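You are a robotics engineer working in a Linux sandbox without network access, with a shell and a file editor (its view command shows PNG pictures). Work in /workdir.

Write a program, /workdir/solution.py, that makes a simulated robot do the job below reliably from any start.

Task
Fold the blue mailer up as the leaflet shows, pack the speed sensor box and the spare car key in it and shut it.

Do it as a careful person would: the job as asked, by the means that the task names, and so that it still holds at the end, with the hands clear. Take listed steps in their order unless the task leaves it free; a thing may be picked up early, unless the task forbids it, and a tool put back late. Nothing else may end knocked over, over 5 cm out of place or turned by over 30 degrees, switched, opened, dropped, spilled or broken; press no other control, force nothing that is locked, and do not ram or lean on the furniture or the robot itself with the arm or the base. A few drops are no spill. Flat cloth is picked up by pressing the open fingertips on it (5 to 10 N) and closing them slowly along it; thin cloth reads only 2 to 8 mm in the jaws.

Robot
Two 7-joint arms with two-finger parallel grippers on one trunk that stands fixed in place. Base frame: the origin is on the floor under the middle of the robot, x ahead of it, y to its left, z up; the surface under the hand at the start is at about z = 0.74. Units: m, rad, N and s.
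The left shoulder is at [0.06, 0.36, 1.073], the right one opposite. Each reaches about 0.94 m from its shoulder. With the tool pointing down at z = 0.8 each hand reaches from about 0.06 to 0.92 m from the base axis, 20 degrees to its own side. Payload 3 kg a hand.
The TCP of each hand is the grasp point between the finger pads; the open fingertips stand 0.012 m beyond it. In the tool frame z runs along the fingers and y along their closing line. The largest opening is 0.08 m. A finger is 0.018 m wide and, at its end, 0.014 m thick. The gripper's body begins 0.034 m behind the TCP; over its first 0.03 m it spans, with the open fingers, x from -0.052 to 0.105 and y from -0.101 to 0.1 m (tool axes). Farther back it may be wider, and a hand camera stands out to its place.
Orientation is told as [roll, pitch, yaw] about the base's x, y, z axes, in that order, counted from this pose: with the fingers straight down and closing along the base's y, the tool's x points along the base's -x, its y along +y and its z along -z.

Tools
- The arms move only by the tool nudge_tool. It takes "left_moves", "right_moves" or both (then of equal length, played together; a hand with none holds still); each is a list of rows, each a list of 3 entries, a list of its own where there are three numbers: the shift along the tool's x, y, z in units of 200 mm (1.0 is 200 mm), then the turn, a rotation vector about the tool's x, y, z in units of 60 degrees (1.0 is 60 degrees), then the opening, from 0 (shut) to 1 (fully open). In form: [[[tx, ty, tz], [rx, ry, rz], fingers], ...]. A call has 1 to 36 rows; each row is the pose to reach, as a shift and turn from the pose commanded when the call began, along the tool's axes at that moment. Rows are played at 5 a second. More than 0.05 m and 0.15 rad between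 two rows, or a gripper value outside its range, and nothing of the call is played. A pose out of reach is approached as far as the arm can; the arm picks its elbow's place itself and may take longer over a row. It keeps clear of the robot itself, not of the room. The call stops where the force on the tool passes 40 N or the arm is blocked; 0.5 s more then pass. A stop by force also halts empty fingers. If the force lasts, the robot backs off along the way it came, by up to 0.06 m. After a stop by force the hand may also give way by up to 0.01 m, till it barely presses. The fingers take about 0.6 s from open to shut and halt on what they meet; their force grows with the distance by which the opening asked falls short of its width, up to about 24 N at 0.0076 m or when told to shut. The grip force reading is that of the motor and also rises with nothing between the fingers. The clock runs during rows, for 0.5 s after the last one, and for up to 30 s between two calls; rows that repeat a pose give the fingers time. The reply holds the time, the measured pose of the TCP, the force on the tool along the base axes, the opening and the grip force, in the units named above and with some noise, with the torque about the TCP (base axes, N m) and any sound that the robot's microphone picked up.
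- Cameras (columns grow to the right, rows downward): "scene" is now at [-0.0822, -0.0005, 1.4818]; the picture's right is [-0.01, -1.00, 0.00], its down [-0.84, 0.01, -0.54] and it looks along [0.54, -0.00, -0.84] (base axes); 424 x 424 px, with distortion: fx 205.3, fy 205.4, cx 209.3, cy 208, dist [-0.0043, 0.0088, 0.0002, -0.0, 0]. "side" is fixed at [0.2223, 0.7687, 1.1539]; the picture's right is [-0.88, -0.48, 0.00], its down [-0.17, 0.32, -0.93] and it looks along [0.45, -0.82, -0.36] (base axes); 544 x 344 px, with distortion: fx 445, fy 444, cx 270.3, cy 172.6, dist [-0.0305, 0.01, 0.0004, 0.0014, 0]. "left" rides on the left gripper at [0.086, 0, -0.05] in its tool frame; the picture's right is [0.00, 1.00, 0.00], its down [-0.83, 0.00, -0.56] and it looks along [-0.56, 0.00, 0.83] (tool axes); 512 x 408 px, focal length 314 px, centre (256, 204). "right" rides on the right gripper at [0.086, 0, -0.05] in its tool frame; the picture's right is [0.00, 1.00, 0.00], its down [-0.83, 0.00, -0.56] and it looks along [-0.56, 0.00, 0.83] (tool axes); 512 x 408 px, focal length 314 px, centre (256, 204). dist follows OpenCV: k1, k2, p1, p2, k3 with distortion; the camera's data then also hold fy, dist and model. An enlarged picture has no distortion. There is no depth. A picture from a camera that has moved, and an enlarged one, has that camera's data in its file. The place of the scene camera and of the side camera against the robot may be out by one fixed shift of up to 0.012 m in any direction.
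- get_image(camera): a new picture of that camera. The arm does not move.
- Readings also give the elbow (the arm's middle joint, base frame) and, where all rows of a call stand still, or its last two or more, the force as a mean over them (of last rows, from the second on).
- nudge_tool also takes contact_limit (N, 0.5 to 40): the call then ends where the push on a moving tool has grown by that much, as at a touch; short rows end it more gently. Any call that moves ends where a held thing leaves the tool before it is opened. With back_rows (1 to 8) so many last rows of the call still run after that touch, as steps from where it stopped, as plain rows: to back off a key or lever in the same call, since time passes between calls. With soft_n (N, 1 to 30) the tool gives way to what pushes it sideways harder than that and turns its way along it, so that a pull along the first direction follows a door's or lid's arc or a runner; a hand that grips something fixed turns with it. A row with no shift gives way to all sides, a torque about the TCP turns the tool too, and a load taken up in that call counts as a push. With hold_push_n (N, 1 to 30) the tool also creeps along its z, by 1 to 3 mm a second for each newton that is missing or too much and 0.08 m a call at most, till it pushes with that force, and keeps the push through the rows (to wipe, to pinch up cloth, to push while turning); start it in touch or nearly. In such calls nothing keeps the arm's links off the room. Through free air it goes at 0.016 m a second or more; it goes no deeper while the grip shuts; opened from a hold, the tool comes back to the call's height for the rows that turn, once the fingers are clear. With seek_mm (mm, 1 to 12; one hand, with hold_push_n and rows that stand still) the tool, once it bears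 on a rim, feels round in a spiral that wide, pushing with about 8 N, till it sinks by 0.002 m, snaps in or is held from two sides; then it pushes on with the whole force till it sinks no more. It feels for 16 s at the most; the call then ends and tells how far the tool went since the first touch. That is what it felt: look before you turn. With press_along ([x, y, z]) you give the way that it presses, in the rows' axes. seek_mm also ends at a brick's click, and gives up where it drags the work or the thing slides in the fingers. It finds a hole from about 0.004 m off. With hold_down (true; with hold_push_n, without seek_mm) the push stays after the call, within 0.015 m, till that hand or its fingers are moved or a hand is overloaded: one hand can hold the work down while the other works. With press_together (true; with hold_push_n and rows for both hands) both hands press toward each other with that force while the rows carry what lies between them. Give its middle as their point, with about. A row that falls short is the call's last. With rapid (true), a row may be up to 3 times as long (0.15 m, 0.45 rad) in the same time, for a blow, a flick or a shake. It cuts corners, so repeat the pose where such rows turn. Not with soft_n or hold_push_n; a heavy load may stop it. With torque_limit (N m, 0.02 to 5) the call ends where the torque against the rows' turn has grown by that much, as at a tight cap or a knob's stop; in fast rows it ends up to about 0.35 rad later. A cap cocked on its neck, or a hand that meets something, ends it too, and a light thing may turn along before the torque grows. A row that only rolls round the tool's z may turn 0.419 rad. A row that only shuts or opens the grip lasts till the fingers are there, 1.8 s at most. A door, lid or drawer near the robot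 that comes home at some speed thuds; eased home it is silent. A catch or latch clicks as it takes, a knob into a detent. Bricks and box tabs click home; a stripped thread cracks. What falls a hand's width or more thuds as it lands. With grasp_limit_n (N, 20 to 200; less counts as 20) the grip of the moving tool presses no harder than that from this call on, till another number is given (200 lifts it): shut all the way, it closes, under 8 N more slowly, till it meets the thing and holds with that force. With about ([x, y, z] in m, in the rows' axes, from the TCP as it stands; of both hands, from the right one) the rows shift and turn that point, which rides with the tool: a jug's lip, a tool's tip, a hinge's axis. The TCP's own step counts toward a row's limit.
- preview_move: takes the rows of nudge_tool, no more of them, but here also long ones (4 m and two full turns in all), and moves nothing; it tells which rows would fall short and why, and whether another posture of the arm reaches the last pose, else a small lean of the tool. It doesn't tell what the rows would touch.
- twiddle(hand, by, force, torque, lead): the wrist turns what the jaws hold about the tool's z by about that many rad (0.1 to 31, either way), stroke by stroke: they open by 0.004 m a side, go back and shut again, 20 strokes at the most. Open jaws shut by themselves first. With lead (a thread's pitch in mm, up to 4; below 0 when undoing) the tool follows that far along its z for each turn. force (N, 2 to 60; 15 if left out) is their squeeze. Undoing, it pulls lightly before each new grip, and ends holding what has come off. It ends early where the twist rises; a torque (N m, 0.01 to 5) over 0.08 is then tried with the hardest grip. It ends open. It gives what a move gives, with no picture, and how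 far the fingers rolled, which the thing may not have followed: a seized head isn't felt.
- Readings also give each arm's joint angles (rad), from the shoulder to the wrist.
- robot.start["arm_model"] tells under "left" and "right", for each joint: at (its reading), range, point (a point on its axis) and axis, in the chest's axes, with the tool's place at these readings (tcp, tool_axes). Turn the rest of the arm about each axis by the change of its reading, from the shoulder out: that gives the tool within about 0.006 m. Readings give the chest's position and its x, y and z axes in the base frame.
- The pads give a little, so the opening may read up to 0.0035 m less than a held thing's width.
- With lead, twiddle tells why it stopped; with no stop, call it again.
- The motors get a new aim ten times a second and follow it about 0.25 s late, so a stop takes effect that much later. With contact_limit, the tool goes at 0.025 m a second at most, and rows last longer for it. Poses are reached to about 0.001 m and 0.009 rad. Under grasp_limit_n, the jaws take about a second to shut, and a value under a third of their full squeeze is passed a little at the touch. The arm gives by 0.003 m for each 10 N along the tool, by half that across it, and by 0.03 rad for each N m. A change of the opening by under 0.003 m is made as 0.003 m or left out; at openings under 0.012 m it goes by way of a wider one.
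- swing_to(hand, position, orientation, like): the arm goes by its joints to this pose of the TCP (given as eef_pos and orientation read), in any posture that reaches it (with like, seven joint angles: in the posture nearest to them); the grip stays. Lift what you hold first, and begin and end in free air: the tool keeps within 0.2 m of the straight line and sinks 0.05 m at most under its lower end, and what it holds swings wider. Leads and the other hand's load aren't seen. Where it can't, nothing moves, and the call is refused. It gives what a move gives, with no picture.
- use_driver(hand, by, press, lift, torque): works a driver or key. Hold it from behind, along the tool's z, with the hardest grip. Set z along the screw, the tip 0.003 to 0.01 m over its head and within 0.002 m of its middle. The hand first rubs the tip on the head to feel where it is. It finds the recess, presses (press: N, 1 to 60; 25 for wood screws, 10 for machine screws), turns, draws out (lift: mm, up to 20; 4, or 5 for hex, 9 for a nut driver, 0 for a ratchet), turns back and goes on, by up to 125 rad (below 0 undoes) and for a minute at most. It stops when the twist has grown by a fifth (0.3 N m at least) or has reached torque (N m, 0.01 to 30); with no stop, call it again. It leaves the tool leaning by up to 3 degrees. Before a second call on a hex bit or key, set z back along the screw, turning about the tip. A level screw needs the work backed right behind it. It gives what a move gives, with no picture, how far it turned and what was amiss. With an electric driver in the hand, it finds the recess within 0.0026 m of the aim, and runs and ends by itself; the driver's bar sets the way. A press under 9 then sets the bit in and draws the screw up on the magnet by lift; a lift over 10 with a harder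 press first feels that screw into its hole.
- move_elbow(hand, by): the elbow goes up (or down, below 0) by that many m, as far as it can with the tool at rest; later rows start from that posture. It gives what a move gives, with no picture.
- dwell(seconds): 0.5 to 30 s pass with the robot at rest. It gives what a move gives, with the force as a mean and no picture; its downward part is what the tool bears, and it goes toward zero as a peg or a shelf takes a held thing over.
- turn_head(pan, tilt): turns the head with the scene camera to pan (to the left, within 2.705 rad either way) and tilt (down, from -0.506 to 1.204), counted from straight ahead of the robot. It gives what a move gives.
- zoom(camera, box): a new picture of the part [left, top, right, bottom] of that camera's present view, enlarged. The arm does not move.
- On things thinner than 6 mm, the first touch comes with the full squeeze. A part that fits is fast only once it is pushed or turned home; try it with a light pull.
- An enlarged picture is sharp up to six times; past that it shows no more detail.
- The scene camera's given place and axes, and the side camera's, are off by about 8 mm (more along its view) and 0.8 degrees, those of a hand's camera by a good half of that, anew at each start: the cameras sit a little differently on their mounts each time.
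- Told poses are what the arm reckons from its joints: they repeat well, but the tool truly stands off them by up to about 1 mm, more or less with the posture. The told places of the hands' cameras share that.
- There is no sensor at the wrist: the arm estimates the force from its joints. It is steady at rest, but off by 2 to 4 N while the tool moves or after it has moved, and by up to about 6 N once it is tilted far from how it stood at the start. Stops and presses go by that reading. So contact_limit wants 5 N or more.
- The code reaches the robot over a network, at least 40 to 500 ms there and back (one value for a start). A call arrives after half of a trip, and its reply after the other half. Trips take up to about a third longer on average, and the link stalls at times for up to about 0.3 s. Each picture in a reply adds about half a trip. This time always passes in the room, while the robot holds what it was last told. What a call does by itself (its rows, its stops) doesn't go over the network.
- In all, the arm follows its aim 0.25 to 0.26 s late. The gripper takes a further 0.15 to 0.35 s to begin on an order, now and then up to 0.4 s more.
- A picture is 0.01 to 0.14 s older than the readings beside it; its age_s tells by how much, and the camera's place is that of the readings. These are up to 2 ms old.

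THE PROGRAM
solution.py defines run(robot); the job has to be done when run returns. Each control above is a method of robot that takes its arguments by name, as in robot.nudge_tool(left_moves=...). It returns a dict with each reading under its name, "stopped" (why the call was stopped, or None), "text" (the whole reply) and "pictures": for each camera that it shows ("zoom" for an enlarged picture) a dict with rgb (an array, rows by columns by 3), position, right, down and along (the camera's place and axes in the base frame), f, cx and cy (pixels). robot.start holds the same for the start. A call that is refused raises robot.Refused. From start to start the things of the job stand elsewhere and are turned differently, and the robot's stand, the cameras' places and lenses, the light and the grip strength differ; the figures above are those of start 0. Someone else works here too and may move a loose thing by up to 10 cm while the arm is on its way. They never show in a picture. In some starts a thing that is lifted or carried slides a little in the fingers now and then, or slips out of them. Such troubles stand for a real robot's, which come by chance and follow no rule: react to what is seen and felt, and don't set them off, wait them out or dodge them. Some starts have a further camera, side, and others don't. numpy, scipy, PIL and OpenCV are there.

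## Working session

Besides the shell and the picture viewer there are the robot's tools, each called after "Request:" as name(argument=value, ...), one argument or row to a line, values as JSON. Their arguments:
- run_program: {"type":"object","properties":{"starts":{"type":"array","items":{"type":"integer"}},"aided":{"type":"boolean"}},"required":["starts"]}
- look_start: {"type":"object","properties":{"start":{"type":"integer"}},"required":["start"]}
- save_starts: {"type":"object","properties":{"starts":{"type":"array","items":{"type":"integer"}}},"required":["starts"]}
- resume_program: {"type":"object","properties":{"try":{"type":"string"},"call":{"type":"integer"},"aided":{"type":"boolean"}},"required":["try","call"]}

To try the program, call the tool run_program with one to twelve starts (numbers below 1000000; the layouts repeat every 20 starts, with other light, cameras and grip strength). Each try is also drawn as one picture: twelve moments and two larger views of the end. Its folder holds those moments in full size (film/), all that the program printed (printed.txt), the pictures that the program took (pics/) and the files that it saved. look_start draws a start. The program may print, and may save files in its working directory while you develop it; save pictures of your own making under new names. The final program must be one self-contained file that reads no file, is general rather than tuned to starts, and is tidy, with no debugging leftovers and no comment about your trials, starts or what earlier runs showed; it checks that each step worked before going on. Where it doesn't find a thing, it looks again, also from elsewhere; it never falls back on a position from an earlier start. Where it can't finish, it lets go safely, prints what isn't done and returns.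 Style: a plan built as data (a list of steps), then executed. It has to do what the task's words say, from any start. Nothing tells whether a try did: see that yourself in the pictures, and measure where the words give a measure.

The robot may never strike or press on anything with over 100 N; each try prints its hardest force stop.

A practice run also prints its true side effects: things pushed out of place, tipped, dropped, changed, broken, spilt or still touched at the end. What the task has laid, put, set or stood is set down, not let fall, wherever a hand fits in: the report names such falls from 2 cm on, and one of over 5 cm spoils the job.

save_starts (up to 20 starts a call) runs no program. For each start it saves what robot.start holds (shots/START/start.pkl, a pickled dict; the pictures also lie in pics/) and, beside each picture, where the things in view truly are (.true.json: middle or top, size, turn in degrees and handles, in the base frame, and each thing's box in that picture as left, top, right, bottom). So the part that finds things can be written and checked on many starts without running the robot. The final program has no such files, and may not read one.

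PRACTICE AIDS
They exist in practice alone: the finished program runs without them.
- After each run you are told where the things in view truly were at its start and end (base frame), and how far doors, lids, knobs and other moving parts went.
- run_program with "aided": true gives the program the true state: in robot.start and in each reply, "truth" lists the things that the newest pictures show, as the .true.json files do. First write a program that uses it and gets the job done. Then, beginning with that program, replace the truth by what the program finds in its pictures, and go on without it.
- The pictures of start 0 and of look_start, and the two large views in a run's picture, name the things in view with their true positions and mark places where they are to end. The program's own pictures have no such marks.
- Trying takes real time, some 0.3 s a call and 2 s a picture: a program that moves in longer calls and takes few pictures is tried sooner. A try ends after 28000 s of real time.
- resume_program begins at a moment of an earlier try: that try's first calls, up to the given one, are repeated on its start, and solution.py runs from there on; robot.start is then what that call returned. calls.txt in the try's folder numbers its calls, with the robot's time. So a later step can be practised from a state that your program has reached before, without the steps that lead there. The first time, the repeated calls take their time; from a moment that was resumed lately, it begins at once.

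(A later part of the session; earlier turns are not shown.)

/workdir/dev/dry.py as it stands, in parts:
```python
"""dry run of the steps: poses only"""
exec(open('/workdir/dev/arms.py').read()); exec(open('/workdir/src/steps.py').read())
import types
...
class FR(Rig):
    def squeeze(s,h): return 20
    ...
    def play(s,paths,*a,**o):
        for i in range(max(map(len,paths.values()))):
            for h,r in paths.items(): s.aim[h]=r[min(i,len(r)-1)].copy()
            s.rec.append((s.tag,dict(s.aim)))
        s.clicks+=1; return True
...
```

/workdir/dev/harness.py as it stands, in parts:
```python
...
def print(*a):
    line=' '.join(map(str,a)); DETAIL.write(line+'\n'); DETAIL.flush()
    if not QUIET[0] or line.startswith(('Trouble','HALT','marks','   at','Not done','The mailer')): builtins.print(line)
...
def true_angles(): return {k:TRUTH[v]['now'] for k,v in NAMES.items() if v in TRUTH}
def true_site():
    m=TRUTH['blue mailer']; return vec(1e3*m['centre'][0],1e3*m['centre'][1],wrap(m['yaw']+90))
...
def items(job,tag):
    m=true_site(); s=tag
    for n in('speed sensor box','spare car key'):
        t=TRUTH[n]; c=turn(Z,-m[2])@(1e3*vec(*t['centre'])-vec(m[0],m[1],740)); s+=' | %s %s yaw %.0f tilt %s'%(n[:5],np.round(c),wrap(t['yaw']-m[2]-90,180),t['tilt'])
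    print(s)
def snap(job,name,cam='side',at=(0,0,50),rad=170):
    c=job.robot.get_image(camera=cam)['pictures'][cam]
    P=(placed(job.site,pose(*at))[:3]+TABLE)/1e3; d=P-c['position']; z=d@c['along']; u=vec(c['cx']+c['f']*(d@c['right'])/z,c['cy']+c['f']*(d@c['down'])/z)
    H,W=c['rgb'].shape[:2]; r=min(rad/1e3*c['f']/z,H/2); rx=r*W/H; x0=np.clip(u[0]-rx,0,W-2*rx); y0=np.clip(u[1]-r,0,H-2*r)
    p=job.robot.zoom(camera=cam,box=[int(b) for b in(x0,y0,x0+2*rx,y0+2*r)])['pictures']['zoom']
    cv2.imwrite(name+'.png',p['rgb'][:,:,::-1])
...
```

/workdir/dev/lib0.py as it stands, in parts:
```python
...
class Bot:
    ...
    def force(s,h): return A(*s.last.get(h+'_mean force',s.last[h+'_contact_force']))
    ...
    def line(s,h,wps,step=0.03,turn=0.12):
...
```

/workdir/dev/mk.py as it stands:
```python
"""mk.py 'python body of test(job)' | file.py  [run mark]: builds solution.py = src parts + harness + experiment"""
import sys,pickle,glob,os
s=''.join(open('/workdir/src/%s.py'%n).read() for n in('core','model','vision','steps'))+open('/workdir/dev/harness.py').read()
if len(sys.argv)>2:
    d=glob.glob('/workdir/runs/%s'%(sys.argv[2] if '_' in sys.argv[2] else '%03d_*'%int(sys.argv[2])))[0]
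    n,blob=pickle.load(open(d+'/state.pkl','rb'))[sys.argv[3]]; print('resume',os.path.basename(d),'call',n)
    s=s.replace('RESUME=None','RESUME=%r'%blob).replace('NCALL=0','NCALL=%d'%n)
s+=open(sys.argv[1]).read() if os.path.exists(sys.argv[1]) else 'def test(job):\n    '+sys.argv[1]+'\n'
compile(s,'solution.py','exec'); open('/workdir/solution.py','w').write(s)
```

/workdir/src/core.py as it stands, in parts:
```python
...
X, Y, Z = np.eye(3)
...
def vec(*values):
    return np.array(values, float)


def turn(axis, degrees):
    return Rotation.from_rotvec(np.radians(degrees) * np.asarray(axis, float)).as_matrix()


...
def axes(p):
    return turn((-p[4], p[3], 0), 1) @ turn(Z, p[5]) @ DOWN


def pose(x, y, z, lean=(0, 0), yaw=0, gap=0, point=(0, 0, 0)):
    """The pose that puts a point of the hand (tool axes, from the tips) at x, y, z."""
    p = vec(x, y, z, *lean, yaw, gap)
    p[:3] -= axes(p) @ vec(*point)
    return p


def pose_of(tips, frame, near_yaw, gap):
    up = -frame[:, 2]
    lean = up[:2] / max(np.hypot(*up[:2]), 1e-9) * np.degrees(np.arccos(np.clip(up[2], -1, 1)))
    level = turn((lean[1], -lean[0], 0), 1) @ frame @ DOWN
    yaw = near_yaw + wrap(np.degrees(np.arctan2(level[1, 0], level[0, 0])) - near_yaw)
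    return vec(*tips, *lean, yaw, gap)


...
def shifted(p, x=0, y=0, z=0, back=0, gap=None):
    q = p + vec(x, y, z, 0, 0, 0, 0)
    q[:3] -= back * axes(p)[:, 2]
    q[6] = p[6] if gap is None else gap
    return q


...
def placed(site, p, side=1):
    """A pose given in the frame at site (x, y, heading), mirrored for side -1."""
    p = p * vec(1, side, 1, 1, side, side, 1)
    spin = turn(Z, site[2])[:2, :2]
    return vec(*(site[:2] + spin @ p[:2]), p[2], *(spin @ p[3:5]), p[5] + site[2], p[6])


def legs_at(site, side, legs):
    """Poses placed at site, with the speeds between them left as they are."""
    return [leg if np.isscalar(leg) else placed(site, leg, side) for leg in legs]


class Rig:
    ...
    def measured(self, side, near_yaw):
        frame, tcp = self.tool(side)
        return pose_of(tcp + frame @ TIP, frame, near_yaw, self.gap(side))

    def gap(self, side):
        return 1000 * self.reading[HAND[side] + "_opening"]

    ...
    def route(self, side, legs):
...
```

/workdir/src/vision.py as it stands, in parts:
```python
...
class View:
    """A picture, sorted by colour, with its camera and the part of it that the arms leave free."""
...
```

View /workdir/pics/m.png

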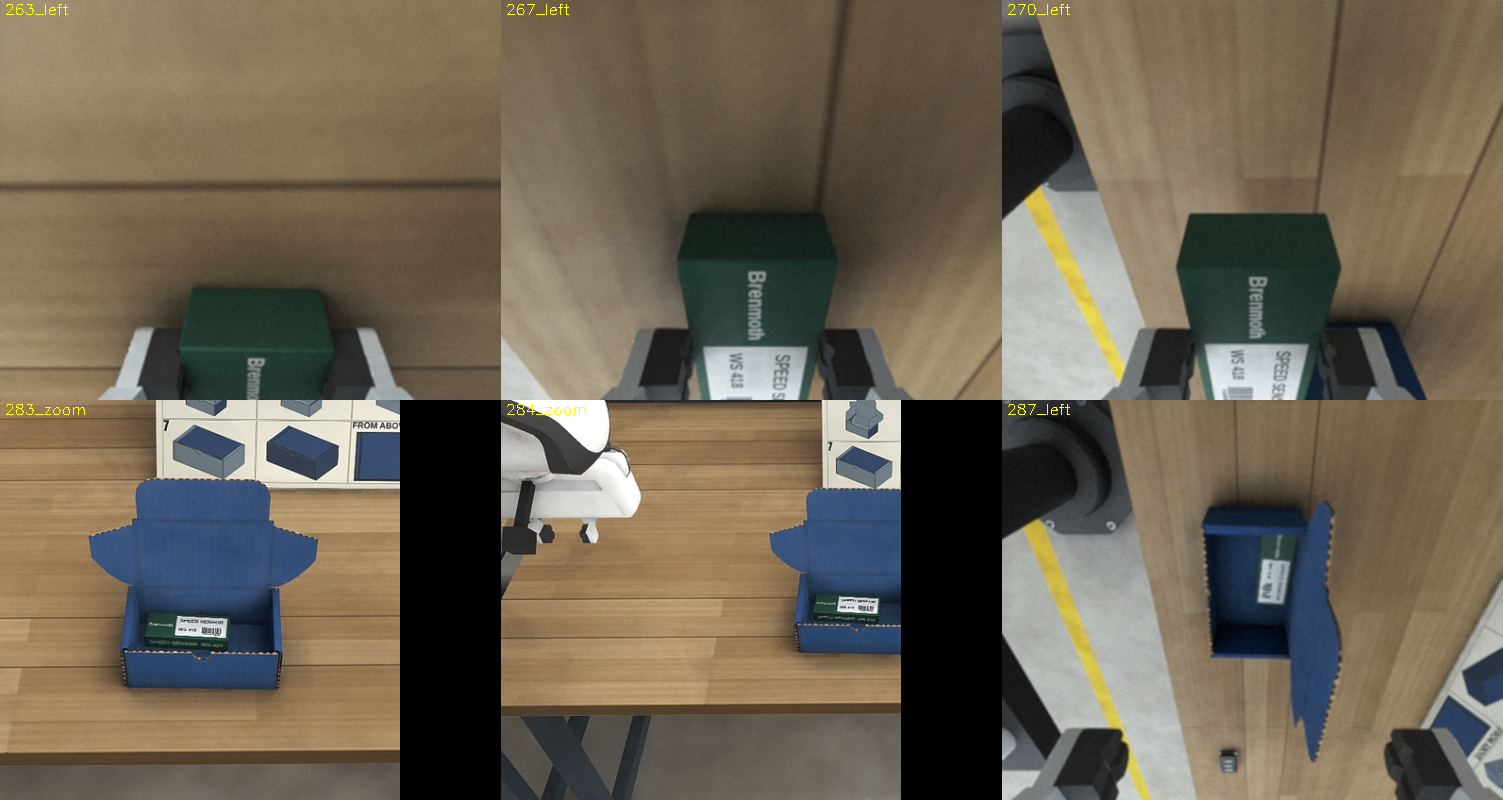

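```bash
cd /workdir && cat > dev/x96.py <<'E'
def test(job):
    r=job.rig; job.scene=View(job.robot.get_image(camera='scene')['pictures']['scene'])
    p=r.measured(1,-90); print('measured',p, 'true site',true_site(), 'squeeze',r.squeeze(1))
    head=p[5]+90; job.site=vec(*(p[:2]-turn(Z,head)[:2,:2]@vec(-55,210)),head); print('site',job.site)
    r.table[1][2]+=p[2]-90; r.aim[1]=placed(job.site,pose(-55,210,90,yaw=-90)); job.edge=450
    items(job,'start'); print({k:round(v) for k,v in true_angles().items()})
    level = pose(0, 38, -2, yaw=-90)
    slant = turn(Z, -26.5) @ turn(X, 31) @ turn(Y, -37)
    down = pose_of(vec(-2, -8, 46.5) + slant @ level[:3], slant @ axes(level), -120, 0)
    rows=r.route(1,legs_at(job.site,1,[150, pose(-67, 165, 92, yaw=-90), pose(-67, 70, 92, yaw=-90), shifted(down, x=-25, z=72),
                      80, shifted(down, x=-3, z=55), shifted(down, z=20), 20, shifted(down, z=5), 7.5, down]))
    cuts=[0,6,11,16,17,18,19,20,21,22,25,len(rows)]
    for a,b in zip(cuts,cuts[1:]):
        r.play({1:rows[a:b]},carrying=True); snap(job,'r%02d'%b,'scene',at=(0,0,80),rad=150)
        items(job,'row %d'%b); print('    site',true_site(),'F',r.force(1),'sq %.1f gap %.1f'%(r.squeeze(1),r.gap(1)), 'lid %.0f back %.0f'%(true_angles().get('lid',99),true_angles().get('back',99)))
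E
python3 dev/mk.py dev/x96.py; sed -n 1,200p dev/geo.py
```

```text
"""Kinematic clearance model, mm, box frame (z=0 on the table)."""
import numpy as np, cv2
from scipy.spatial import ConvexHull
from scipy.spatial.transform import Rotation as Rot
def A(*a): return np.array(a,float)
def rot(axis,deg):
    axis=np.asarray(axis,float); return Rot.from_rotvec(axis/np.linalg.norm(axis)*np.radians(deg)).as_matrix()
X,Y,Z=np.eye(3); R0=np.diag([-1.,1.,-1.])
def rect(u0,u1,v0,v1): return [(u0,v0),(u1,v0),(u1,v1),(u0,v1)]
P={'base':(None,None,None,rect(-51.5,51.5,-88.2,88.2)),
 'front':('base',(-51.5,0),Y,rect(-113,-51.5,-84.7,84.7)),
 'back':('base',(51.5,0),-Y,rect(51.5,112,-84.7,84.7)),
 'lid':('back',(112,0),-Y,rect(112,212,-77,77)),
 'flap':('lid',(212,0),-Y,[(212,-73),(252,-73),(262,-69),(266,-59),(266,59),(262,69),(252,73),(212,73)])}
for s,n in((1,'L'),(-1,'R')):
    m=lambda pts,k=1:[(k*u,s*v) for u,v in pts]
    ear=[(54,84.7),(110.5,84.7),(110.5,107),(94.5,131),(54,131)]
    P['fear'+n]=('front',(0,s*84.7),s*X,m(ear,-1)); P['bear'+n]=('back',(0,s*84.7),s*X,m(ear))
    P['wing'+n]=('lid',(0,s*77),s*X,m([(114,77),(120,95),(135,113),(158,128),(188,128),(207,77)]))
    P['outer'+n]=('base',(0,s*88.2),s*X,m(rect(-52,52,88.2,149.5)))
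    P['top'+n]=('outer'+n,(0,s*149.5),s*X,m(rect(-48,48,149.5,156)))
    P['inner'+n]=('top'+n,(0,s*156),s*X,m(rect(-47,47,156,215.5)))
def frames(a):
    F={'base':(np.eye(3),np.zeros(3))}
    for n,(par,pt,ax,_) in P.items():
        if par is None: continue
        Rp,tp=F[par]; R=rot(ax,a.get(n,0)); o=A(*pt,1.5); F[n]=(Rp@R,tp+Rp@(o-R@o))
    return F
def on(a,n,u,v,z=1.5):
    R,t=frames(a)[n]; return R@A(u,v,z)+t
def box(x0,x1,y0,y1,z0,z1): return np.array([(x,y,z) for x in(x0,x1) for y in(y0,y1) for z in(z0,z1)],float)
def cyl(r,z0,z1): return np.array([(r*np.cos(t),r*np.sin(t),z) for t in np.arange(12)*np.pi/6 for z in(z0,z1)])
FIN=np.array([(sx*x,y,z) for sx in(1,-1) for x,y,z in[(6,0,12.5),(6,14,12.5),(9,0,9.5),(9,14,9.5),(9,0,-5),(9,14,-5)]],float)
FIN2=np.array([(sx*x,y,z) for sx in(1,-1) for x,y,z in[(9,6,-5),(9,14.5,-5),(10.5,26,-23),(10.5,26,-36),(10.5,10,-36)]],float)
H={'tip+':FIN,'tip-':FIN*A(1,-1,1),'fin+':FIN2,'fin-':FIN2*A(1,-1,1),
 'palm':np.vstack([box(-14,14,-96,96,-34,-34),box(-19,19,-102,102,-42,-42),box(-31,31,-102,102,-100,-100)]),
 'block':box(-52,-25,-17,17,-40,-78),
 'cam':box(-13,13,-13,13,-13,13)@rot(Y,-34).T+A(90,0,-57),
 'stalk':np.vstack([box(28,32,-4,4,-88,-96),box(80,84,-4,4,-60,-68)]),
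 'cable':box(-14,14,-104,-40,-95,-126),
 'l7':cyl(44,-100,-160),'btn':box(-32,32,30,88,-107,-145),'l6':cyl(48,-160,-262)}
V={n:np.array([(u,v,z) for u,v in p[3] for z in(0,3)],float) for n,p in P.items()}
for h in'ab':
    for n,v in H.items(): V[h+':'+n]=v
V['table']=box(0,600,-600,600,-40,0)
def uniq(d):
    d=d/np.linalg.norm(d,axis=1)[:,None]; out=[]
    for x in d:
        if all(abs(x@y)<0.9999 for y in out): out.append(x)
    return np.array(out)
def feats(v):
    h=ConvexHull(v); E=[]
    for i,f in enumerate(h.simplices):
        for k,j in enumerate(h.neighbors[i]):
            if h.equations[i,:3]@h.equations[j,:3]<0.9999: e=np.delete(f,k); E.append(v[e[0]]-v[e[1]])
    return uniq(h.equations[:,:3]),uniq(np.array(E)),v.mean(0),np.linalg.norm(v-v.mean(0),axis=1).max()
FE={n:feats(v) for n,v in V.items()}
def sat(n,m,T,lim):
    (Ra,ta),(Rb,tb)=T[n],T[m]; fa,ea,ca,ra=FE[n]; fb,eb,cb,rb=FE[m]
    if np.linalg.norm(Ra@ca+ta-Rb@cb-tb)>ra+rb+lim: return lim
    va=V[n]@Ra.T+ta; vb=V[m]@Rb.T+tb
    def sep(ax): pa=va@ax.T; pb=vb@ax.T; return np.maximum(pa.min(0)-pb.max(0),pb.min(0)-pa.max(0)).max()
    d=sep(np.vstack([fa@Ra.T,fb@Rb.T]))
    if d>lim: return lim
    ax=np.cross((ea@Ra.T)[:,None],(eb@Rb.T)[None]).reshape(-1,3); l=np.linalg.norm(ax,axis=1)
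    return max(d,sep(ax[l>1e-4]/l[l>1e-4,None]))
def place(a,hands,edge=-50):
    """hands: {'a':(tcp,R,opening_mm)}"""
    T=dict(frames(a)); T['table']=(np.eye(3),A(edge,0,0))
    for h,(p,R,w) in hands.items():
        for n in H: T[h+':'+n]=(R,p+(R@A(0,w/2*(1 if n[-1]=='+' else -1),0) if n[-1] in'+-' else 0))
    return T
def gaps(a,hands,lim=8,edge=-50):
    T=place(a,hands,edge)
    out={}
    for n in T:
        if ':' not in n: continue
        for m in T:
            if ':' in m and m[0]<=n[0]: continue
            d=sat(n,m,T,lim)
            if d<lim-1e-6: out[n,m]=d
    return out
def sweep(seq,lim=8,tag=''):
    """seq of (label,angles,hands): worst gap for each pair"""
    W={}
    for l,a,h in seq:
        for k,d in gaps(a,h,lim).items():
            if k not in W or d<W[k][0]: W[k]=(d,l)
    print(tag,'; '.join('%s/%s %.0f@%s'%(k[0],k[1],d,l) for k,(d,l) in sorted(W.items(),key=lambda x:x[1][0]) if not(k[0][:4] in('b:ti','b:fi') and k[1][:3] in('tab','bas','inn','out','top'))))
HULL={n:ConvexHull(v) for n,v in V.items()}
def draw(a,hands,az=-150,el=30,c=(30,0,60),scale=0.9,size=(420,340),label=''):
    T=place(a,hands); e=rot(Z,az)@rot(Y,-el)@X; r=np.cross(Z,e); r/=np.linalg.norm(r); d=np.cross(r,e)
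    Wd,Hh=size; img=np.full((Hh,Wd,3),235,np.uint8); zb=np.full((Hh,Wd),-1e9); yy,xx=np.mgrid[:Hh,:Wd]; idb=np.zeros((Hh,Wd),int); k=0
    for n,(R,t) in T.items():
        col=A(120,170,205) if n=='table' else A(200,120,50) if ':' not in n else A(60,60,60) if n[2:5] in('tip','cam','blo','sta') else A(215,245,215) if n[0]=='a' else A(215,215,250)
        v=V[n]@R.T+t-A(*c); q=np.c_[v@r*scale+Wd/2,v@d*scale+Hh/2,v@e]; k+=1
        for f,eq in zip(HULL[n].simplices,HULL[n].equations):
            nn=R@eq[:3]
            if nn@e<1e-3: continue
            m=np.zeros((Hh,Wd),np.uint8); cv2.fillConvexPoly(m,np.round(q[f,:2]*16).astype(np.int32),1,shift=4); m=m>0
            z=q[f[0],2]-((xx[m]-q[f[0],0])*(nn@r)+(yy[m]-q[f[0],1])*(nn@d))/scale/(nn@e); z=np.minimum(z,q[f,2].max())
            ok=z>zb[m]; I=(yy[m][ok],xx[m][ok]); zb[I]=z[ok]; idb[I]=k; img[I]=col*(0.62+0.38*abs(nn@A(0.3,0.5,0.81)))
    img[:-1][idb[1:]!=idb[:-1]]=0; img[:,:-1][idb[:,1:]!=idb[:,:-1]]=0
    cv2.putText(img,label,(4,14),0,0.45,(0,0,200),1); return img
def sheet(ims,cols=3,name='/workdir/pics/g.png'):
    ims=list(ims)
    while len(ims)%cols: ims.append(ims[0]*0)
    cv2.imwrite(name,np.vstack([np.hstack(ims[i:i+cols]) for i in range(0,len(ims),cols)]))
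def tool(az,lean,spin=0):
    """hand stands on side az (0: far, 90: left, 180: near), leans that way; spin 0: camera on the upper side"""
    return rot(Z,az)@rot(Y,lean)@rot(Z,spin)@R0
def tcp(R,w,where,local):
    """TCP such that the tool point local (x, y from a finger's pad with sign, z) is at where"""
    x,y,z=local; return A(*where)-R@A(x,y+np.sign(y)*w/2,z)
```

Request:
resume_program(
  try="095_start210",
  call=229,
  aided=true,
)

```text
start 210: the program ran to its end; ended at 520 s after 22 calls; force stops 0; side effects: pp sensor was dropped, not set down; speed sensor box was let fall 9 cm into its place; picture: runs/096_start210/film.png
truly, at the start (base frame, m): blue mailer middle [0.612, -0.11, 0.741], turned -116.0 degrees; speed sensor box middle [0.668, 0.247, 0.75], turned -13.0 degrees; blue mailer inside top [0.616, -0.112, 0.743], turned -116.0 degrees; spare car key middle [0.71, -0.388, 0.748], turned -113.0 degrees; blue mailer right front ear middle [0.492, -0.171, 0.741], turned to -0.0 degrees (shut 90.0, open 0.0); blue mailer right inner wall middle [0.53, -0.277, 0.741], turned to -0.0 degrees (shut 90.0, open 0.0); blue mailer right wall top middle [0.544, -0.247, 0.741], turned to -0.0 degrees (shut 90.0, open 0.0); blue mailer right outer wall middle [0.559, -0.217, 0.741], turned to -0.0 degrees (shut 90.0, open 0.0); blue mailer right back ear middle [0.637, -0.242, 0.741], turned to 0.0 degrees (shut 90.0, open 0.0); blue mailer front wall middle [0.539, -0.074, 0.741], turned to 0.0 degrees (shut 90.0, open 0.0); blue mailer left front ear middle [0.587, 0.022, 0.741], turned to -0.0 degrees (shut 90.0, open 0.0); blue mailer left inner wall middle [0.694, 0.057, 0.741], turned to -0.0 degrees (shut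 90.0, open 0.0); blue mailer left wall top middle [0.679, 0.027, 0.741], turned to -0.0 degrees (shut 90.0, open 0.0); blue mailer back wall middle [0.686, -0.147, 0.741], turned to -0.0 degrees (shut 90.0, open 0.0); blue mailer left outer wall middle [0.664, -0.003, 0.741], turned to -0.0 degrees (shut 90.0, open 0.0); blue mailer right lid wing middle [0.714, -0.271, 0.741], turned to 0.0 degrees (shut 90.0, open 0.0)
truly, at the end (base frame, m): blue mailer middle [0.603, 0.002, 0.741], turned -91.0 degrees; speed sensor box middle [0.617, 0.026, 0.753], turned -110.0 degrees; blue mailer inside top [0.607, 0.002, 0.743], turned -91.0 degrees; spare car key middle [0.555, -0.442, 0.748], turned -90.0 degrees; blue mailer lid middle [0.656, 0.001, 0.852], turned to 0.2 degrees (shut 90.0, open 0.0); blue mailer tuck flap middle [0.656, 0.001, 0.929], turned to 0.8 degrees (shut 90.0, open 0.0); blue mailer left lid wing middle [0.657, 0.101, 0.852], turned to -1.1 degrees (shut 90.0, open 0.0); blue mailer front wall middle [0.552, 0.002, 0.772], turned to 89.7 degrees (shut 90.0, open 0.0); blue mailer left inner wall middle [0.604, 0.083, 0.774], turned to 97.3 degrees (shut 90.0, open 0.0); blue mailer back wall middle [0.655, 0.001, 0.772], turned to 89.4 degrees (shut 90.0, open 0.0); blue mailer left outer wall middle [0.604, 0.09, 0.772], turned to 89.6 degrees (shut 90.0, open 0.0); blue mailer right wall top middle [0.603, -0.083, 0.803], turned to 80.7 degrees (shut 90.0, open 0.0); blue mailer left front ear middle [0.575, 0.087, 0.771], turned to 89.5 degrees (shut 90.0, open 0.0); blue mailer left back ear middle [0.634, 0.087, 0.771], turned to 89.4 degrees (shut 90.0, open 0.0); blue mailer right lid wing middle [0.655, -0.098, 0.853], turned to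 -1.4 degrees (shut 90.0, open 0.0); blue mailer right outer wall middle [0.603, -0.087, 0.772], turned to 89.6 degrees (shut 90.0, open 0.0)
truly, parts that move: blue mailer right front ear turns from 90 (shut) to 0 (open) degrees: -0 at the start, -1.3 to 161.2 on the way, 89.5 at the end; blue mailer right inner wall turns from 90 (shut) to 0 (open) degrees: -0 at the start, -0 to 99.5 on the way, 98.5 at the end; blue mailer right wall top turns from 90 (shut) to 0 (open) degrees: -0 at the start, -0.3 to 97.4 on the way, 80.7 at the end; blue mailer right outer wall turns from 90 (shut) to 0 (open) degrees: -0 at the start, -0 to 90.2 on the way, 89.6 at the end; blue mailer right back ear turns from 90 (shut) to 0 (open) degrees: 0 at the start, -32.5 to 152.8 on the way, 89.5 at the end; blue mailer front wall turns from 90 (shut) to 0 (open) degrees: 0 at the start, -2.4 to 134.9 on the way, 89.7 at the end; blue mailer left front ear turns from 90 (shut) to 0 (open) degrees: -0 at the start, -1.3 to 158.3 on the way, 89.5 at the end; blue mailer left inner wall turns from 90 (shut) to 0 (open) degrees: -0 at the start, -0 to 99.8 on the way, 97.3 at the end
measured [553.1 210.1  90.1  -0.1   0.  -91.1  38.4] true site [603.  -1.  -1.] squeeze 18.3
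site [604.1  -0.9  -1.1]
start | speed [-53. 195.  80.] yaw 0 tilt 5 | spare [ -40. -442.    8.] yaw 1 tilt 0
{'front': 90, 'back': 89, 'lid': 0, 'flap': 1, 'left front ear': 90, 'left back ear': 89, 'left wing': -1, 'left outer': 90, 'left top': 81, 'left inner': 98, 'right wing': -1, 'right top': 81}
row 6 | speed [-66.  56.  82.] yaw 0 tilt 4 | spare [ -40. -442.    8.] yaw 1 tilt 0
    site [603.  -1.  -1.] F [ 1.1 -0.4 -1. ] sq 18.0 gap 38.4 lid 0 back 89
row 11 | speed [-41.  34. 101.] yaw -14 tilt 23 | spare [ -40. -442.    8.] yaw 1 tilt 0
    site [603.  -1.  -1.] F [ 0.6  2.6 -1.4] sq 18.3 gap 38.4 lid 0 back 89
row 16 | speed [-13.  16. 119.] yaw -22 tilt 46 | spare [ -40. -442.    8.] yaw 1 tilt 0
    site [603.  -1.  -1.] F [0.1 3.1 0. ] sq 18.0 gap 38.4 lid 0 back 89
row 17 | speed [ -8.  12. 123.] yaw -23 tilt 50 | spare [ -40. -442.    8.] yaw 1 tilt 0
    site [603.  -1.  -1.] F [-1.5  1.3 -1. ] sq 18.5 gap 38.4 lid 0 back 89
row 18 | speed [14. 24. 13.] yaw -19 tilt 0 | spare [ -40. -445.    8.] yaw 1 tilt 0
    site [603.   2.  -1.] F [ 0.9  0.7 -0.1] sq 0.1 gap 32.7 lid 0 back 89
   [17] stopped: stopped in row 1 (left hand): the held thing left the tool; the commanded pose is now the measured one
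HALT Trouble('stopped in row 1 (left hand): the held thing left the tool; the commanded pose is now the measured one')
   at [('run', 1486), ('test', 1562), ('play', 217)]
halt t519 n18 front 90 back 89 fearL 90 bearL 89 outerL 90 topL 82 innerL 97 fearR 90 topR 81 | 603 2 -1 | j1 0.8 -0.2 | lag [0. 0. 0.] F [2. 0. 1.] gap 14.4
halt t519 n18 front 90 back 89 fearL 90 bearL 89 outerL 90 topL 82 innerL 97 fearR 90 topR 81 | 603 2 -1 | j1 0.8 -0.2 | lag [ 0.   0.2 -0.1] F [0. 1. 2.] gap 39.9
marks end:22
```

```bash
cd /workdir; cat src/vision.py
```

```text
# ---------------------------------------------------------------- seeing
# Things are measured by drawing them as a camera would see them and
# adjusting the drawing till it covers the right colours in the picture.
WOOD = vec(125, 100, 73)                  # the table top under white light
MAP_CORNER, MAP_SIZE = vec(250, -560), vec(760, 1120)
ALL_ROUND = np.arange(-180, 180, 6)
FINE = 2                                  # drawings have this many pixels to one of the picture


class View:
    """A picture, sorted by colour, with its camera and the part of it that the arms leave free."""

    def __init__(self, picture, error=np.zeros(6), limbs=(), rows=None):
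        rgb = cv2.GaussianBlur(picture["rgb"][:rows].astype(np.float32), (0, 0), 0.6)
        warm = rgb[..., 0] > 1.3 * rgb[..., 2] + 4
        if warm.mean() < 0.02:
            raise Trouble("the table is not in view")
        red, green, blue = cv2.split((rgb * WOOD / np.median(rgb[warm], 0)).astype(np.float32))
        cool = (blue - red) / (blue + red + 12)
        self.blue = np.clip((cool - 0.09) / 0.16, 0, 1) * (blue > green)
        self.wood = np.clip((-cool - 0.05) / 0.12, 0, 1)
        self.foreign = (1 - self.wood) * (1 - self.blue)
        self.green = (green > 1.25 * red + 4) & (green > blue)
        self.light = green
        self.picture = picture
        self.correct(error)
        hidden = self.canvas()
        for *ends, radius in limbs:
            beads = np.linspace(*ends, 12)
            for centre, depth in zip(self.project(beads), (beads - self.eye) @ self.frame[2]):
                if depth > radius:
                    cv2.circle(hidden, tuple(map(int, FINE * centre)), int(FINE * radius * picture["f"] / depth), 255, -1)
        self.free = 1 - self.shrunk(hidden)

    def correct(self, error):
        """Puts the camera off its told place by error: a shift and a turn in its own axes."""
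        told = np.array([self.picture[key] for key in ("right", "down", "along")])
        self.eye = 1000 * vec(*self.picture["position"]) - TABLE + error[:3] @ told
        self.frame = turn(error[3:], 1) @ told

    def project(self, points):
        local = (points - self.eye) @ self.frame.T
        return local[..., :2] / np.maximum(local[..., 2:], 1) * self.picture["f"] + (self.picture["cx"], self.picture["cy"])

    def leave_out(self, other, layer):
        """Disregards what a layer marks in another view from the same place."""
        rows, columns = np.indices(self.blue.shape) + 0.5
        rays = np.dstack([columns - self.picture["cx"], rows - self.picture["cy"], np.full(rows.shape, self.picture["f"])])
        pixels = other.project(self.eye + rays @ self.frame) - 0.5
        self.free *= 1 - cv2.remap(layer, pixels.astype(np.float32), None, cv2.INTER_LINEAR)

    def canvas(self):
        return np.zeros(FINE * np.array(self.blue.shape), np.uint8)

    def shrunk(self, canvas):
        return cv2.resize(canvas, self.blue.shape[::-1], interpolation=cv2.INTER_AREA).astype(np.float32) / 255

    def paint(self, canvas, points, value):
        """Fills the outline of a convex body."""
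        corners = np.round(16 * (FINE * self.project(points) - 0.5)).astype(np.int32)
        cv2.fillConvexPoly(canvas, cv2.convexHull(corners), value, shift=4)

    def from_above(self, layer, step, height=0):
        """A layer of the picture as a map of the table, with x down its rows and y along them."""
        x, y = np.meshgrid(*[np.arange(0, size, step) for size in MAP_SIZE], indexing="ij")
        pixels = self.project(np.dstack([x + MAP_CORNER[0], y + MAP_CORNER[1], np.full(x.shape, height)])) - 0.5
        return cv2.remap(layer.astype(np.float32), pixels.astype(np.float32), None, cv2.INTER_LINEAR)


def cut_edges():
    """For each panel, short pieces of its rim that are no creases: their ends and outward normals."""
    outlines = {name: np.array(panel[3], np.float32) for name, panel in PANELS.items()}
    edges = {}
    for name, outline in outlines.items():
        pieces = []
        for first, last in zip(outline, np.roll(outline, -1, 0)):
            length = np.linalg.norm(last - first)
            normal = vec(last[1] - first[1], first[0] - last[0]) / length
            normal *= np.sign(normal @ (first - outline.mean(0)))
            ends = np.linspace(first, last, int(length / 8) + 2)
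            for a, b in zip(ends, ends[1:]):
                beyond = tuple(map(float, (a + b) / 2 + 0.5 * normal))
                if all(cv2.pointPolygonTest(other, beyond, False) < 0 for other in outlines.values()):
                    pieces.append([(*a, 0), (*b, 0), (*b, CARD), (*a, CARD), (*normal, 0)])
        edges[name] = np.array(pieces).reshape(-1, 5, 3)
    return edges


CUT_EDGES = cut_edges()


def draw_mailer(view, site, folds):
    """Where the view shows blue card: on the panels, but not on their cut edges."""
    canvas, heading = view.canvas(), turn(Z, site[2])
    frames = {name: (heading @ spin, heading @ shift + (site[0], site[1], 0))
              for name, (spin, shift) in panel_frames(folds).items()}
    pieces = []
    for name, (spin, shift) in frames.items():
        corners = np.array([(u, v, w) for u, v in PANELS[name][3] for w in (0, CARD)]) @ spin.T + shift
        view.paint(canvas, np.maximum(corners, (-np.inf, -np.inf, CARD)), 255)
        own = CUT_EDGES[name] @ spin.T
        own[:, :4] += shift
        pieces.append(own[np.einsum("ij,ij->i", own[:, 4], view.eye - own[:, 0]) > 0])
    pieces = np.concatenate(pieces)
    middles = pieces[:, :4].mean(1) + 0.5 * pieces[:, 4]
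    shown = np.ones(len(pieces), bool)
    for name, (spin, shift) in frames.items():
        near, far = (middles - shift) @ spin - CARD / 2 * Z, (view.eye - shift) @ spin - CARD / 2 * Z
        crossing = near[:, :2] + (far - near)[:, :2] * near[:, 2:] / (near[:, 2:] - far[2])
        outline = np.array(PANELS[name][3])
        along, out = np.roll(outline, -1, 0) - outline, crossing[:, None] - outline
        hand = along[:, 0] * out[..., 1] - along[:, 1] * out[..., 0]
        shown &= ~((near[:, 2] * far[2] < 0) & ((hand > 0).all(1) | (hand < 0).all(1)))
    for piece in pieces[shown]:
        view.paint(canvas, piece[:4], 0)
    return view.shrunk(canvas)


def draw_block(view, site, size):
    canvas = view.canvas()
    corners = np.array([(x, y, z) for x in (-0.5, 0.5) for y in (-0.5, 0.5) for z in (0, 1)]) * size
    view.paint(canvas, corners @ turn(Z, site[2]).T + (site[0], site[1], 0), 255)
    return view.shrunk(canvas)


def align(differences, guess, spread, nudge, scales=(8, 4, 2, 1)):
    """The values near guess (within about spread) that make the difference pictures smallest.

    A change of a value by its nudge moves the drawing by about a pixel."""
    def misfit(values, scale):
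        small = [cv2.resize(image, None, fx=1 / scale, fy=1 / scale, interpolation=cv2.INTER_AREA)
                 for image in differences(values)]
        return np.concatenate([scale * cv2.GaussianBlur(image, (0, 0), 1).ravel() for image in small]
                              + [2 * (values - guess) / spread])

    values = guess.copy()
    for scale in scales:
        for _ in range(4):
            steps = np.diag(nudge * scale / 2)
            slopes = sparse.vstack([sparse.csr_matrix(misfit(values + step, scale) - misfit(values - step, scale)) / 2
                                    for step in steps])
            change = -np.linalg.solve((slopes @ slopes.T).toarray(), slopes @ misfit(values, scale))
            values = values + np.clip(change, -4, 4) @ steps
            if abs(change).max() < 0.5:
                break
    return values


def search_mailer(view, folds, headings):
    """The rough site of the mailer anywhere on the table."""
    step, reach, middle = 4, 70, vec(590, 0)
    row, column = ((middle - MAP_CORNER) / step).astype(int)
    table = np.pad(view.from_above((2 * view.blue - 1) * view.free, step), reach)
    found = []
    for heading in headings:
        drawing = view.from_above(draw_mailer(view, (*middle, heading), folds), step)
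        pattern = drawing[row - reach:row + reach + 1, column - reach:column + reach + 1]
        _, score, _, place = cv2.minMaxLoc(cv2.matchTemplate(table, pattern, cv2.TM_CCORR))
        found.append((score, *(MAP_CORNER + step * vec(*place[::-1])), heading))
    return vec(*max(found)[1:])


def mismatch(view, drawing):
    """The share of a drawing that lies on bare wood."""
    return (drawing * view.wood * view.free).sum() / max((drawing * view.free).sum(), 1)


def fit_mailer(view, site, folds, loose):
    """The site and the folds that fit the view; loose maps each fold in doubt to the angles that it may have."""
    names = list(loose)

    def differences(values):
        drawing = draw_mailer(view, values[:3], {**folds, **dict(zip(names, values[3:]))})
        return [(drawing - view.blue) * view.free]

    values = vec(*site, *[folds.get(name, 0) for name in names])
    spread, nudge = vec(30, 30, 10, *[10] * len(names)), vec(1, 1, 0.4, *[1] * len(names))
    for scales in ((8, 4), (2, 1)):
        for index, name in enumerate(names, 3):
            options = [np.where(np.arange(len(values)) == index, angle, values) for angle in (values[index], *loose[name])]
            values = min(options, key=lambda option: (cv2.GaussianBlur(differences(option)[0], (0, 0), 2) ** 2).sum())
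        values = align(differences, values, spread, nudge, scales)
    return values[:3], {**folds, **dict(zip(names, values[3:]))}


def other_blue(view, site):
    """What is blue in a view of the flat blank without being the blank, such as the leaflet's drawings."""
    blank = cv2.dilate(draw_mailer(view, site, {}), np.ones((9, 9), np.uint8))
    return cv2.dilate(np.float32((view.blue > 0.2) & (blank == 0)), np.ones((3, 3), np.uint8))


def find_edge(view):
    """The x of the table's front edge: where its dark face ends and its top begins."""
    wood, light = view.from_above(view.wood, 1), view.from_above(view.light, 1)
    blue = view.from_above(view.blue, 1)
    edges = []
    for y in range(-360, 360, 40):
        strip = np.s_[:, int(y - MAP_CORNER[1]):int(y - MAP_CORNER[1]) + 40]
        start = np.argmax(np.convolve(wood[strip].mean(1) > 0.6, np.ones(40), "valid") > 39)
        if start and blue[strip][start - 10:start + 50].max() < 0.5:
            rise = np.gradient(np.median(light[strip], 1))[start + 6:start + 40]
            edges.append((y + 20, MAP_CORNER[0] + start + 6 + np.argmax(rise)))
    if len(edges) < 5:
        raise Trouble("the table's edge is not in view")
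    return theilslopes(*np.array(edges).T[::-1], method="joint").intercept


def find_item(view, item, edge):
    """The site of an item that the view shows on the table or in the mailer, else None."""
    step, height = 2, item.size[2] / 2
    spots = view.from_above(view.foreign * view.free, step, height) > 0.5
    spots[:int((edge + 10 - MAP_CORNER[0]) / step)] = False
    spots = cv2.morphologyEx(spots.astype(np.uint8), cv2.MORPH_OPEN, np.ones((7, 7), np.uint8))
    green, dark = view.from_above(view.green, step, height), view.from_above(view.light < 70, step, height)
    count, labels = cv2.connectedComponents(spots)
    found = []
    for label in range(1, count):
        patch = labels == label
        (x, y), sides, angle = cv2.minAreaRect((np.argwhere(patch) * step + MAP_CORNER).astype(np.float32))
        doubt = abs(max(sides) - item.size[0] - 3) + abs(min(sides) - item.size[1] - 5)
        colour = "green" if green[patch].mean() > 0.12 else "black" if dark[patch].mean() > 0.4 else None
        if doubt < 28 and colour == item.colour:
            found.append((doubt, x, y, angle + 90 * (sides[1] > sides[0])))
    if not found:
        return None
    return align(lambda site: [(draw_block(view, site, item.size) - view.foreign) * view.free],
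                 vec(*min(found)[1:]), vec(20, 20, 20), vec(1, 1, 1.5), (4, 2, 1))


def slippage(before, now):
    """How far a thing has moved along the pads from one picture of the hand that holds it to another."""
    def patch(picture, margin):
        top, left, bottom, right = (picture["f"] * vec(0.33, -0.15, 0.55, 0.15) + 2 * [picture["cy"], picture["cx"]]).astype(int)
        grey = cv2.GaussianBlur(picture["rgb"].mean(2, dtype=np.float32), (0, 0), 1.5)
        return grey[top - margin:bottom + margin, left:right]

    reach, distance = 25, 95
    likeness = cv2.matchTemplate(patch(now, reach), patch(before, 0), cv2.TM_CCOEFF_NORMED)
    return abs(np.argmax(likeness) - reach) * distance / now["f"]


def calibrate(views, sites):
    """How each camera sits off its told place, from its views of the flat blank and the sites seen in them."""
    cameras, site = list(views), sites["left"]
    guess = [site] + [vec(*views[name][0].frame @ (*(site - sites[name])[:2], 0), 0, 0, 0) for name in cameras]
    spread = [vec(20, 20, 5)] + [vec(6, 6, 8, 0.6, 0.6, 0.6) * (2 if name == "scene" else 1) for name in cameras]
    nudge = [vec(1, 1, 0.4)] + [vec(1, 1, 3, 0.1, 0.1, 0.4) for name in cameras]

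    @lru_cache(maxsize=12)
    def seen_by(name, site, error):
        for view in views[name]:
            view.correct(vec(*error))
        return [(draw_mailer(view, site, {}) - view.blue) * view.free for view in views[name]]

    def differences(values):
        for name, error in zip(cameras, values[3:].reshape(-1, 6)):
            yield from seen_by(name, tuple(values[:3]), tuple(error))

    values = align(differences, *map(np.concatenate, (guess, spread, nudge)))
    site, errors = values[:3], dict(zip(cameras, values[3:].reshape(-1, 6)))
    for name, error in errors.items():
        for view in views[name]:
            view.correct(error)
            if mismatch(view, draw_mailer(view, site, {})) > 0.008:
                raise Trouble("the cameras disagree on where the blank lies")
    return site, errors
```

```bash
cd /workdir && cat > dev/slipset.py <<'E'
import glob,json,numpy as np,cv2,os
def load(f):
    j=json.load(open(f[:-4]+'.json')); j['rgb']=cv2.imread(f)[:,:,::-1].copy(); j['file']=f; return j
def triples():
    for d in sorted(glob.glob('/workdir/runs/*')):
        n=int(os.path.basename(d)[:3])
        if n<75: continue
        for h in('left','right'):
            fs=sorted(glob.glob(d+'/pics/*_%s.png'%h)); Z=[]
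            for f in fs:
                try: j=json.load(open(f[:-4]+'.json')); Z.append(1000*j['position'][2]-740-62.5)
                except Exception as e: Z.append(999)
            for i in range(len(fs)-1):
                if Z[i]<11 and 8.5<Z[i+1]-Z[i]<11.5:
                    k=[i,i+1]+([i+2] if i+2<len(fs) and 78<Z[i+2]-Z[i]<84 else [])
                    yield os.path.basename(d),('S' if Z[i]>6 else 'K'),[load(fs[x]) for x in k]
E
cat runs/095_start210/pics/263_left.json; echo; cat > /tmp/s.py <<'E'
import sys; sys.path.insert(0,'/workdir/dev')
from slipset import *
def vec(*v): return np.array(v,float)
def sl(before,now,reach=25):
    def patch(picture, margin):
        top, left, bottom, right = (picture["f"] * vec(0.33, -0.15, 0.55, 0.15) + 2 * [picture["cy"], picture["cx"]]).astype(int)
        grey = cv2.GaussianBlur(picture["rgb"].mean(2, dtype=np.float32), (0, 0), 1.5)
        return grey[top - margin:bottom + margin, left:right]
    l=cv2.matchTemplate(patch(now, reach), patch(before, 0), cv2.TM_CCOEFF_NORMED)[:,0]
    return (np.argmax(l)-reach)*95/now['f'], l.max(), l[reach]
for d,k,P in triples():
    print(d,k,P[0]['file'][-14:],' | '.join('%5.1f %.2f %.2f'%sl(P[0],p) for p in P[1:]))
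E
python3 /tmp/s.py
```

```text
{"position": [0.5524, 0.4438, 0.8106], "right": [0.0115, 0.9999, -0.0035], "down": [0.8259, -0.0075, 0.5637], "along": [0.5636, -0.0093, -0.826], "f": 313.5, "cx": 256.0, "cy": 204.0, "age_s": 0.1}
088_start200 S s/260_left.png  -4.8 0.40 0.04
088_start200 S s/289_left.png   0.0 1.00 1.00 |   0.0 1.00 1.00
088_start200 K /334_right.png   0.0 0.99 0.99 |  -0.3 0.97 0.96
088_start202 S s/269_left.png   0.0 0.98 0.98 |   0.0 0.99 0.99
088_start202 K /314_right.png   0.0 0.99 0.99 |   0.0 0.98 0.98
088_start207 S s/264_left.png   0.0 0.79 0.79 |   0.0 0.80 0.80
088_start207 K /309_right.png   0.0 0.99 0.99 |   0.0 0.98 0.98
094_start116 S s/274_left.png   1.2 0.67 0.65 |   0.6 0.70 0.69
094_start116 K /318_right.png   0.0 0.99 0.99 |   0.0 0.98 0.98
094_start207 S s/300_left.png   0.0 0.76 0.76 |   0.0 0.78 0.78
094_start207 K /344_right.png   0.0 0.99 0.99 |   0.0 0.98 0.98
094_start32 S s/265_left.png   0.3 0.68 0.67 |   0.3 0.72 0.72
094_start32 K /309_right.png   0.0 0.99 0.99 |   0.0 0.90 0.90
095_start210 S s/263_left.png   0.3 0.52 0.52 |  -0.6 0.52 0.52
095_start210 K /317_right.png   0.0 0.97 0.97 |   0.0 0.98 0.98
095_start211 S s/265_left.png   0.0 0.95 0.95 |   0.0 0.94 0.94
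095_start211 K /308_right.png   0.0 0.99 0.99 |   0.0 0.99 0.99
095_start212 S s/264_left.png   0.0 0.94 0.94 |   0.0 0.94 0.94
095_start212 K /306_right.png   0.0 1.00 1.00 |   0.0 0.91 0.91
095_start213 S s/301_left.png   0.0 0.84 0.84 |   0.0 0.83 0.83
095_start213 K /343_right.png   0.0 0.98 0.98 |  -0.3 0.96 0.95
095_start214 S s/272_left.png   0.0 0.95 0.95 |   0.0 0.95 0.95
095_start214 K /314_right.png   0.0 0.99 0.99 |   0.0 0.92 0.92
095_start215 S s/265_left.png   0.3 0.94 0.94 |   0.3 0.94 0.94
095_start215 K /307_right.png  -7.6 0.57 0.13
095_start215 K /338_right.png   0.0 0.99 0.99
095_start215 K /409_right.png   0.0 0.99 0.99 |   0.0 0.99 0.99
095_start216 S s/296_left.png   0.3 0.75 0.74 |   0.3 0.80 0.80
095_start216 K /338_right.png   0.0 0.98 0.98 |   0.0 0.90 0.90
095_start217 S s/261_left.png  -1.8 0.95 0.80 |  -1.8 0.95 0.80
095_start217 K /303_right.png   0.0 1.00 1.00 |   0.0 0.94 0.94
095_start218 S s/264_left.png   0.0 0.74 0.74 |   0.0 0.73 0.73
095_start218 K /306_right.png   0.0 1.00 1.00 |   0.0 0.92 0.92
095_start219 S s/266_left.png   0.0 0.93 0.93 |   0.0 0.91 0.91
095_start219 K /308_right.png   0.0 0.98 0.98 |   0.0 0.99 0.99
```

```bash
cd /workdir && cat > /tmp/s.py <<'E'
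import sys; sys.path.insert(0,'/workdir/dev')
from slipset import *
exec(''.join(open('/workdir/src/%s.py'%n).read() for n in('core','model','vision')))
def reach(p):
    v=View(p); f=p['f']; l,r=int(p['cx']-0.1*f),int(p['cx']+0.1*f)
    prof=(1-v.wood[:,l:r]).mean(1)
    # change point: wood above, item below
    c=np.cumsum(0.5-prof); return np.argmax(c), v
rows=[]
for d,k,P in triples():
    R=[reach(p) for p in P]
    print(d,k,[r[0] for r in R], ['%.1f'%((r[0]-R[0][0])*95/P[0]['f']) for r in R[1:]])
    ims=[]
    for p,(r,v) in zip(P,R):
        im=p['rgb'][:,:,::-1].copy(); im=np.uint8(255*(im/255)**0.6); cv2.line(im,(200,r),(312,r),(0,0,255),1); ims.append(cv2.resize(im[180:,156:356],None,fx=0.6,fy=0.6,interpolation=cv2.INTER_AREA))
    while len(ims)<3: ims.append(ims[0]*0)
    im=np.hstack(ims); cv2.putText(im,d,(2,12),0,0.4,(0,255,255),1); rows.append(np.pad(im,((2,2),(3,3),(0,0))))
while len(rows)%5: rows.append(rows[0]*0)
cv2.imwrite('/workdir/pics/slips.png',np.vstack([np.hstack(rows[i:i+5]) for i in range(0,len(rows),5)]))
E
python3 /tmp/s.py
```

```text
088_start200 S [np.int64(263), np.int64(193)] ['-21.2']
088_start200 S [np.int64(260), np.int64(260), np.int64(261)] ['0.0', '0.3']
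088_start200 K [np.int64(285), np.int64(286), np.int64(286)] ['0.3', '0.3']
088_start202 S [np.int64(273), np.int64(273), np.int64(274)] ['0.0', '0.3']
088_start202 K [np.int64(306), np.int64(306), np.int64(293)] ['0.0', '-3.9']
088_start207 S [np.int64(256), np.int64(256), np.int64(257)] ['0.0', '0.3']
088_start207 K [np.int64(295), np.int64(294), np.int64(282)] ['-0.3', '-3.9']
094_start116 S [np.int64(267), np.int64(267), np.int64(268)] ['0.0', '0.3']
094_start116 K [np.int64(297), np.int64(297), np.int64(286)] ['0.0', '-3.3']
094_start207 S [np.int64(255), np.int64(255), np.int64(256)] ['0.0', '0.3']
094_start207 K [np.int64(294), np.int64(294), np.int64(282)] ['0.0', '-3.6']
094_start32 S [np.int64(272), np.int64(271), np.int64(273)] ['-0.3', '0.3']
094_start32 K [np.int64(267), np.int64(268), np.int64(258)] ['0.3', '-2.7']
095_start210 S [np.int64(293), np.int64(217), np.int64(218)] ['-23.0', '-22.7']
095_start210 K [np.int64(305), np.int64(305), np.int64(293)] ['0.0', '-3.6']
095_start211 S [np.int64(276), np.int64(275), np.int64(277)] ['-0.3', '0.3']
095_start211 K [np.int64(288), np.int64(288), np.int64(288)] ['0.0', '0.0']
095_start212 S [np.int64(252), np.int64(252), np.int64(253)] ['0.0', '0.3']
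095_start212 K [np.int64(270), np.int64(270), np.int64(260)] ['0.0', '-3.0']
095_start213 S [np.int64(263), np.int64(263), np.int64(264)] ['0.0', '0.3']
095_start213 K [np.int64(287), np.int64(286), np.int64(288)] ['-0.3', '0.3']
095_start214 S [np.int64(272), np.int64(272), np.int64(274)] ['0.0', '0.6']
095_start214 K [np.int64(279), np.int64(279), np.int64(270)] ['0.0', '-2.7']
095_start215 S [np.int64(277), np.int64(275), np.int64(276)] ['-0.6', '-0.3']
095_start215 K [np.int64(290), np.int64(263)] ['-8.2']
095_start215 K [np.int64(0), np.int64(291)] ['88.2']
095_start215 K [np.int64(292), np.int64(291), np.int64(280)] ['-0.3', '-3.6']
095_start216 S [np.int64(276), np.int64(276), np.int64(276)] ['0.0', '0.0']
095_start216 K [np.int64(275), np.int64(275), np.int64(267)] ['0.0', '-2.4']
095_start217 S [np.int64(249), np.int64(247), np.int64(249)] ['-0.6', '0.0']
095_start217 K [np.int64(279), np.int64(280), np.int64(280)] ['0.3', '0.3']
095_start218 S [np.int64(258), np.int64(259), np.int64(260)] ['0.3', '0.6']
095_start218 K [np.int64(268), np.int64(268), np.int64(258)] ['0.0', '-3.0']
095_start219 S [np.int64(272), np.int64(272), np.int64(273)] ['0.0', '0.3']
095_start219 K [np.int64(294), np.int64(294), np.int64(294)] ['0.0', '0.0']
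```

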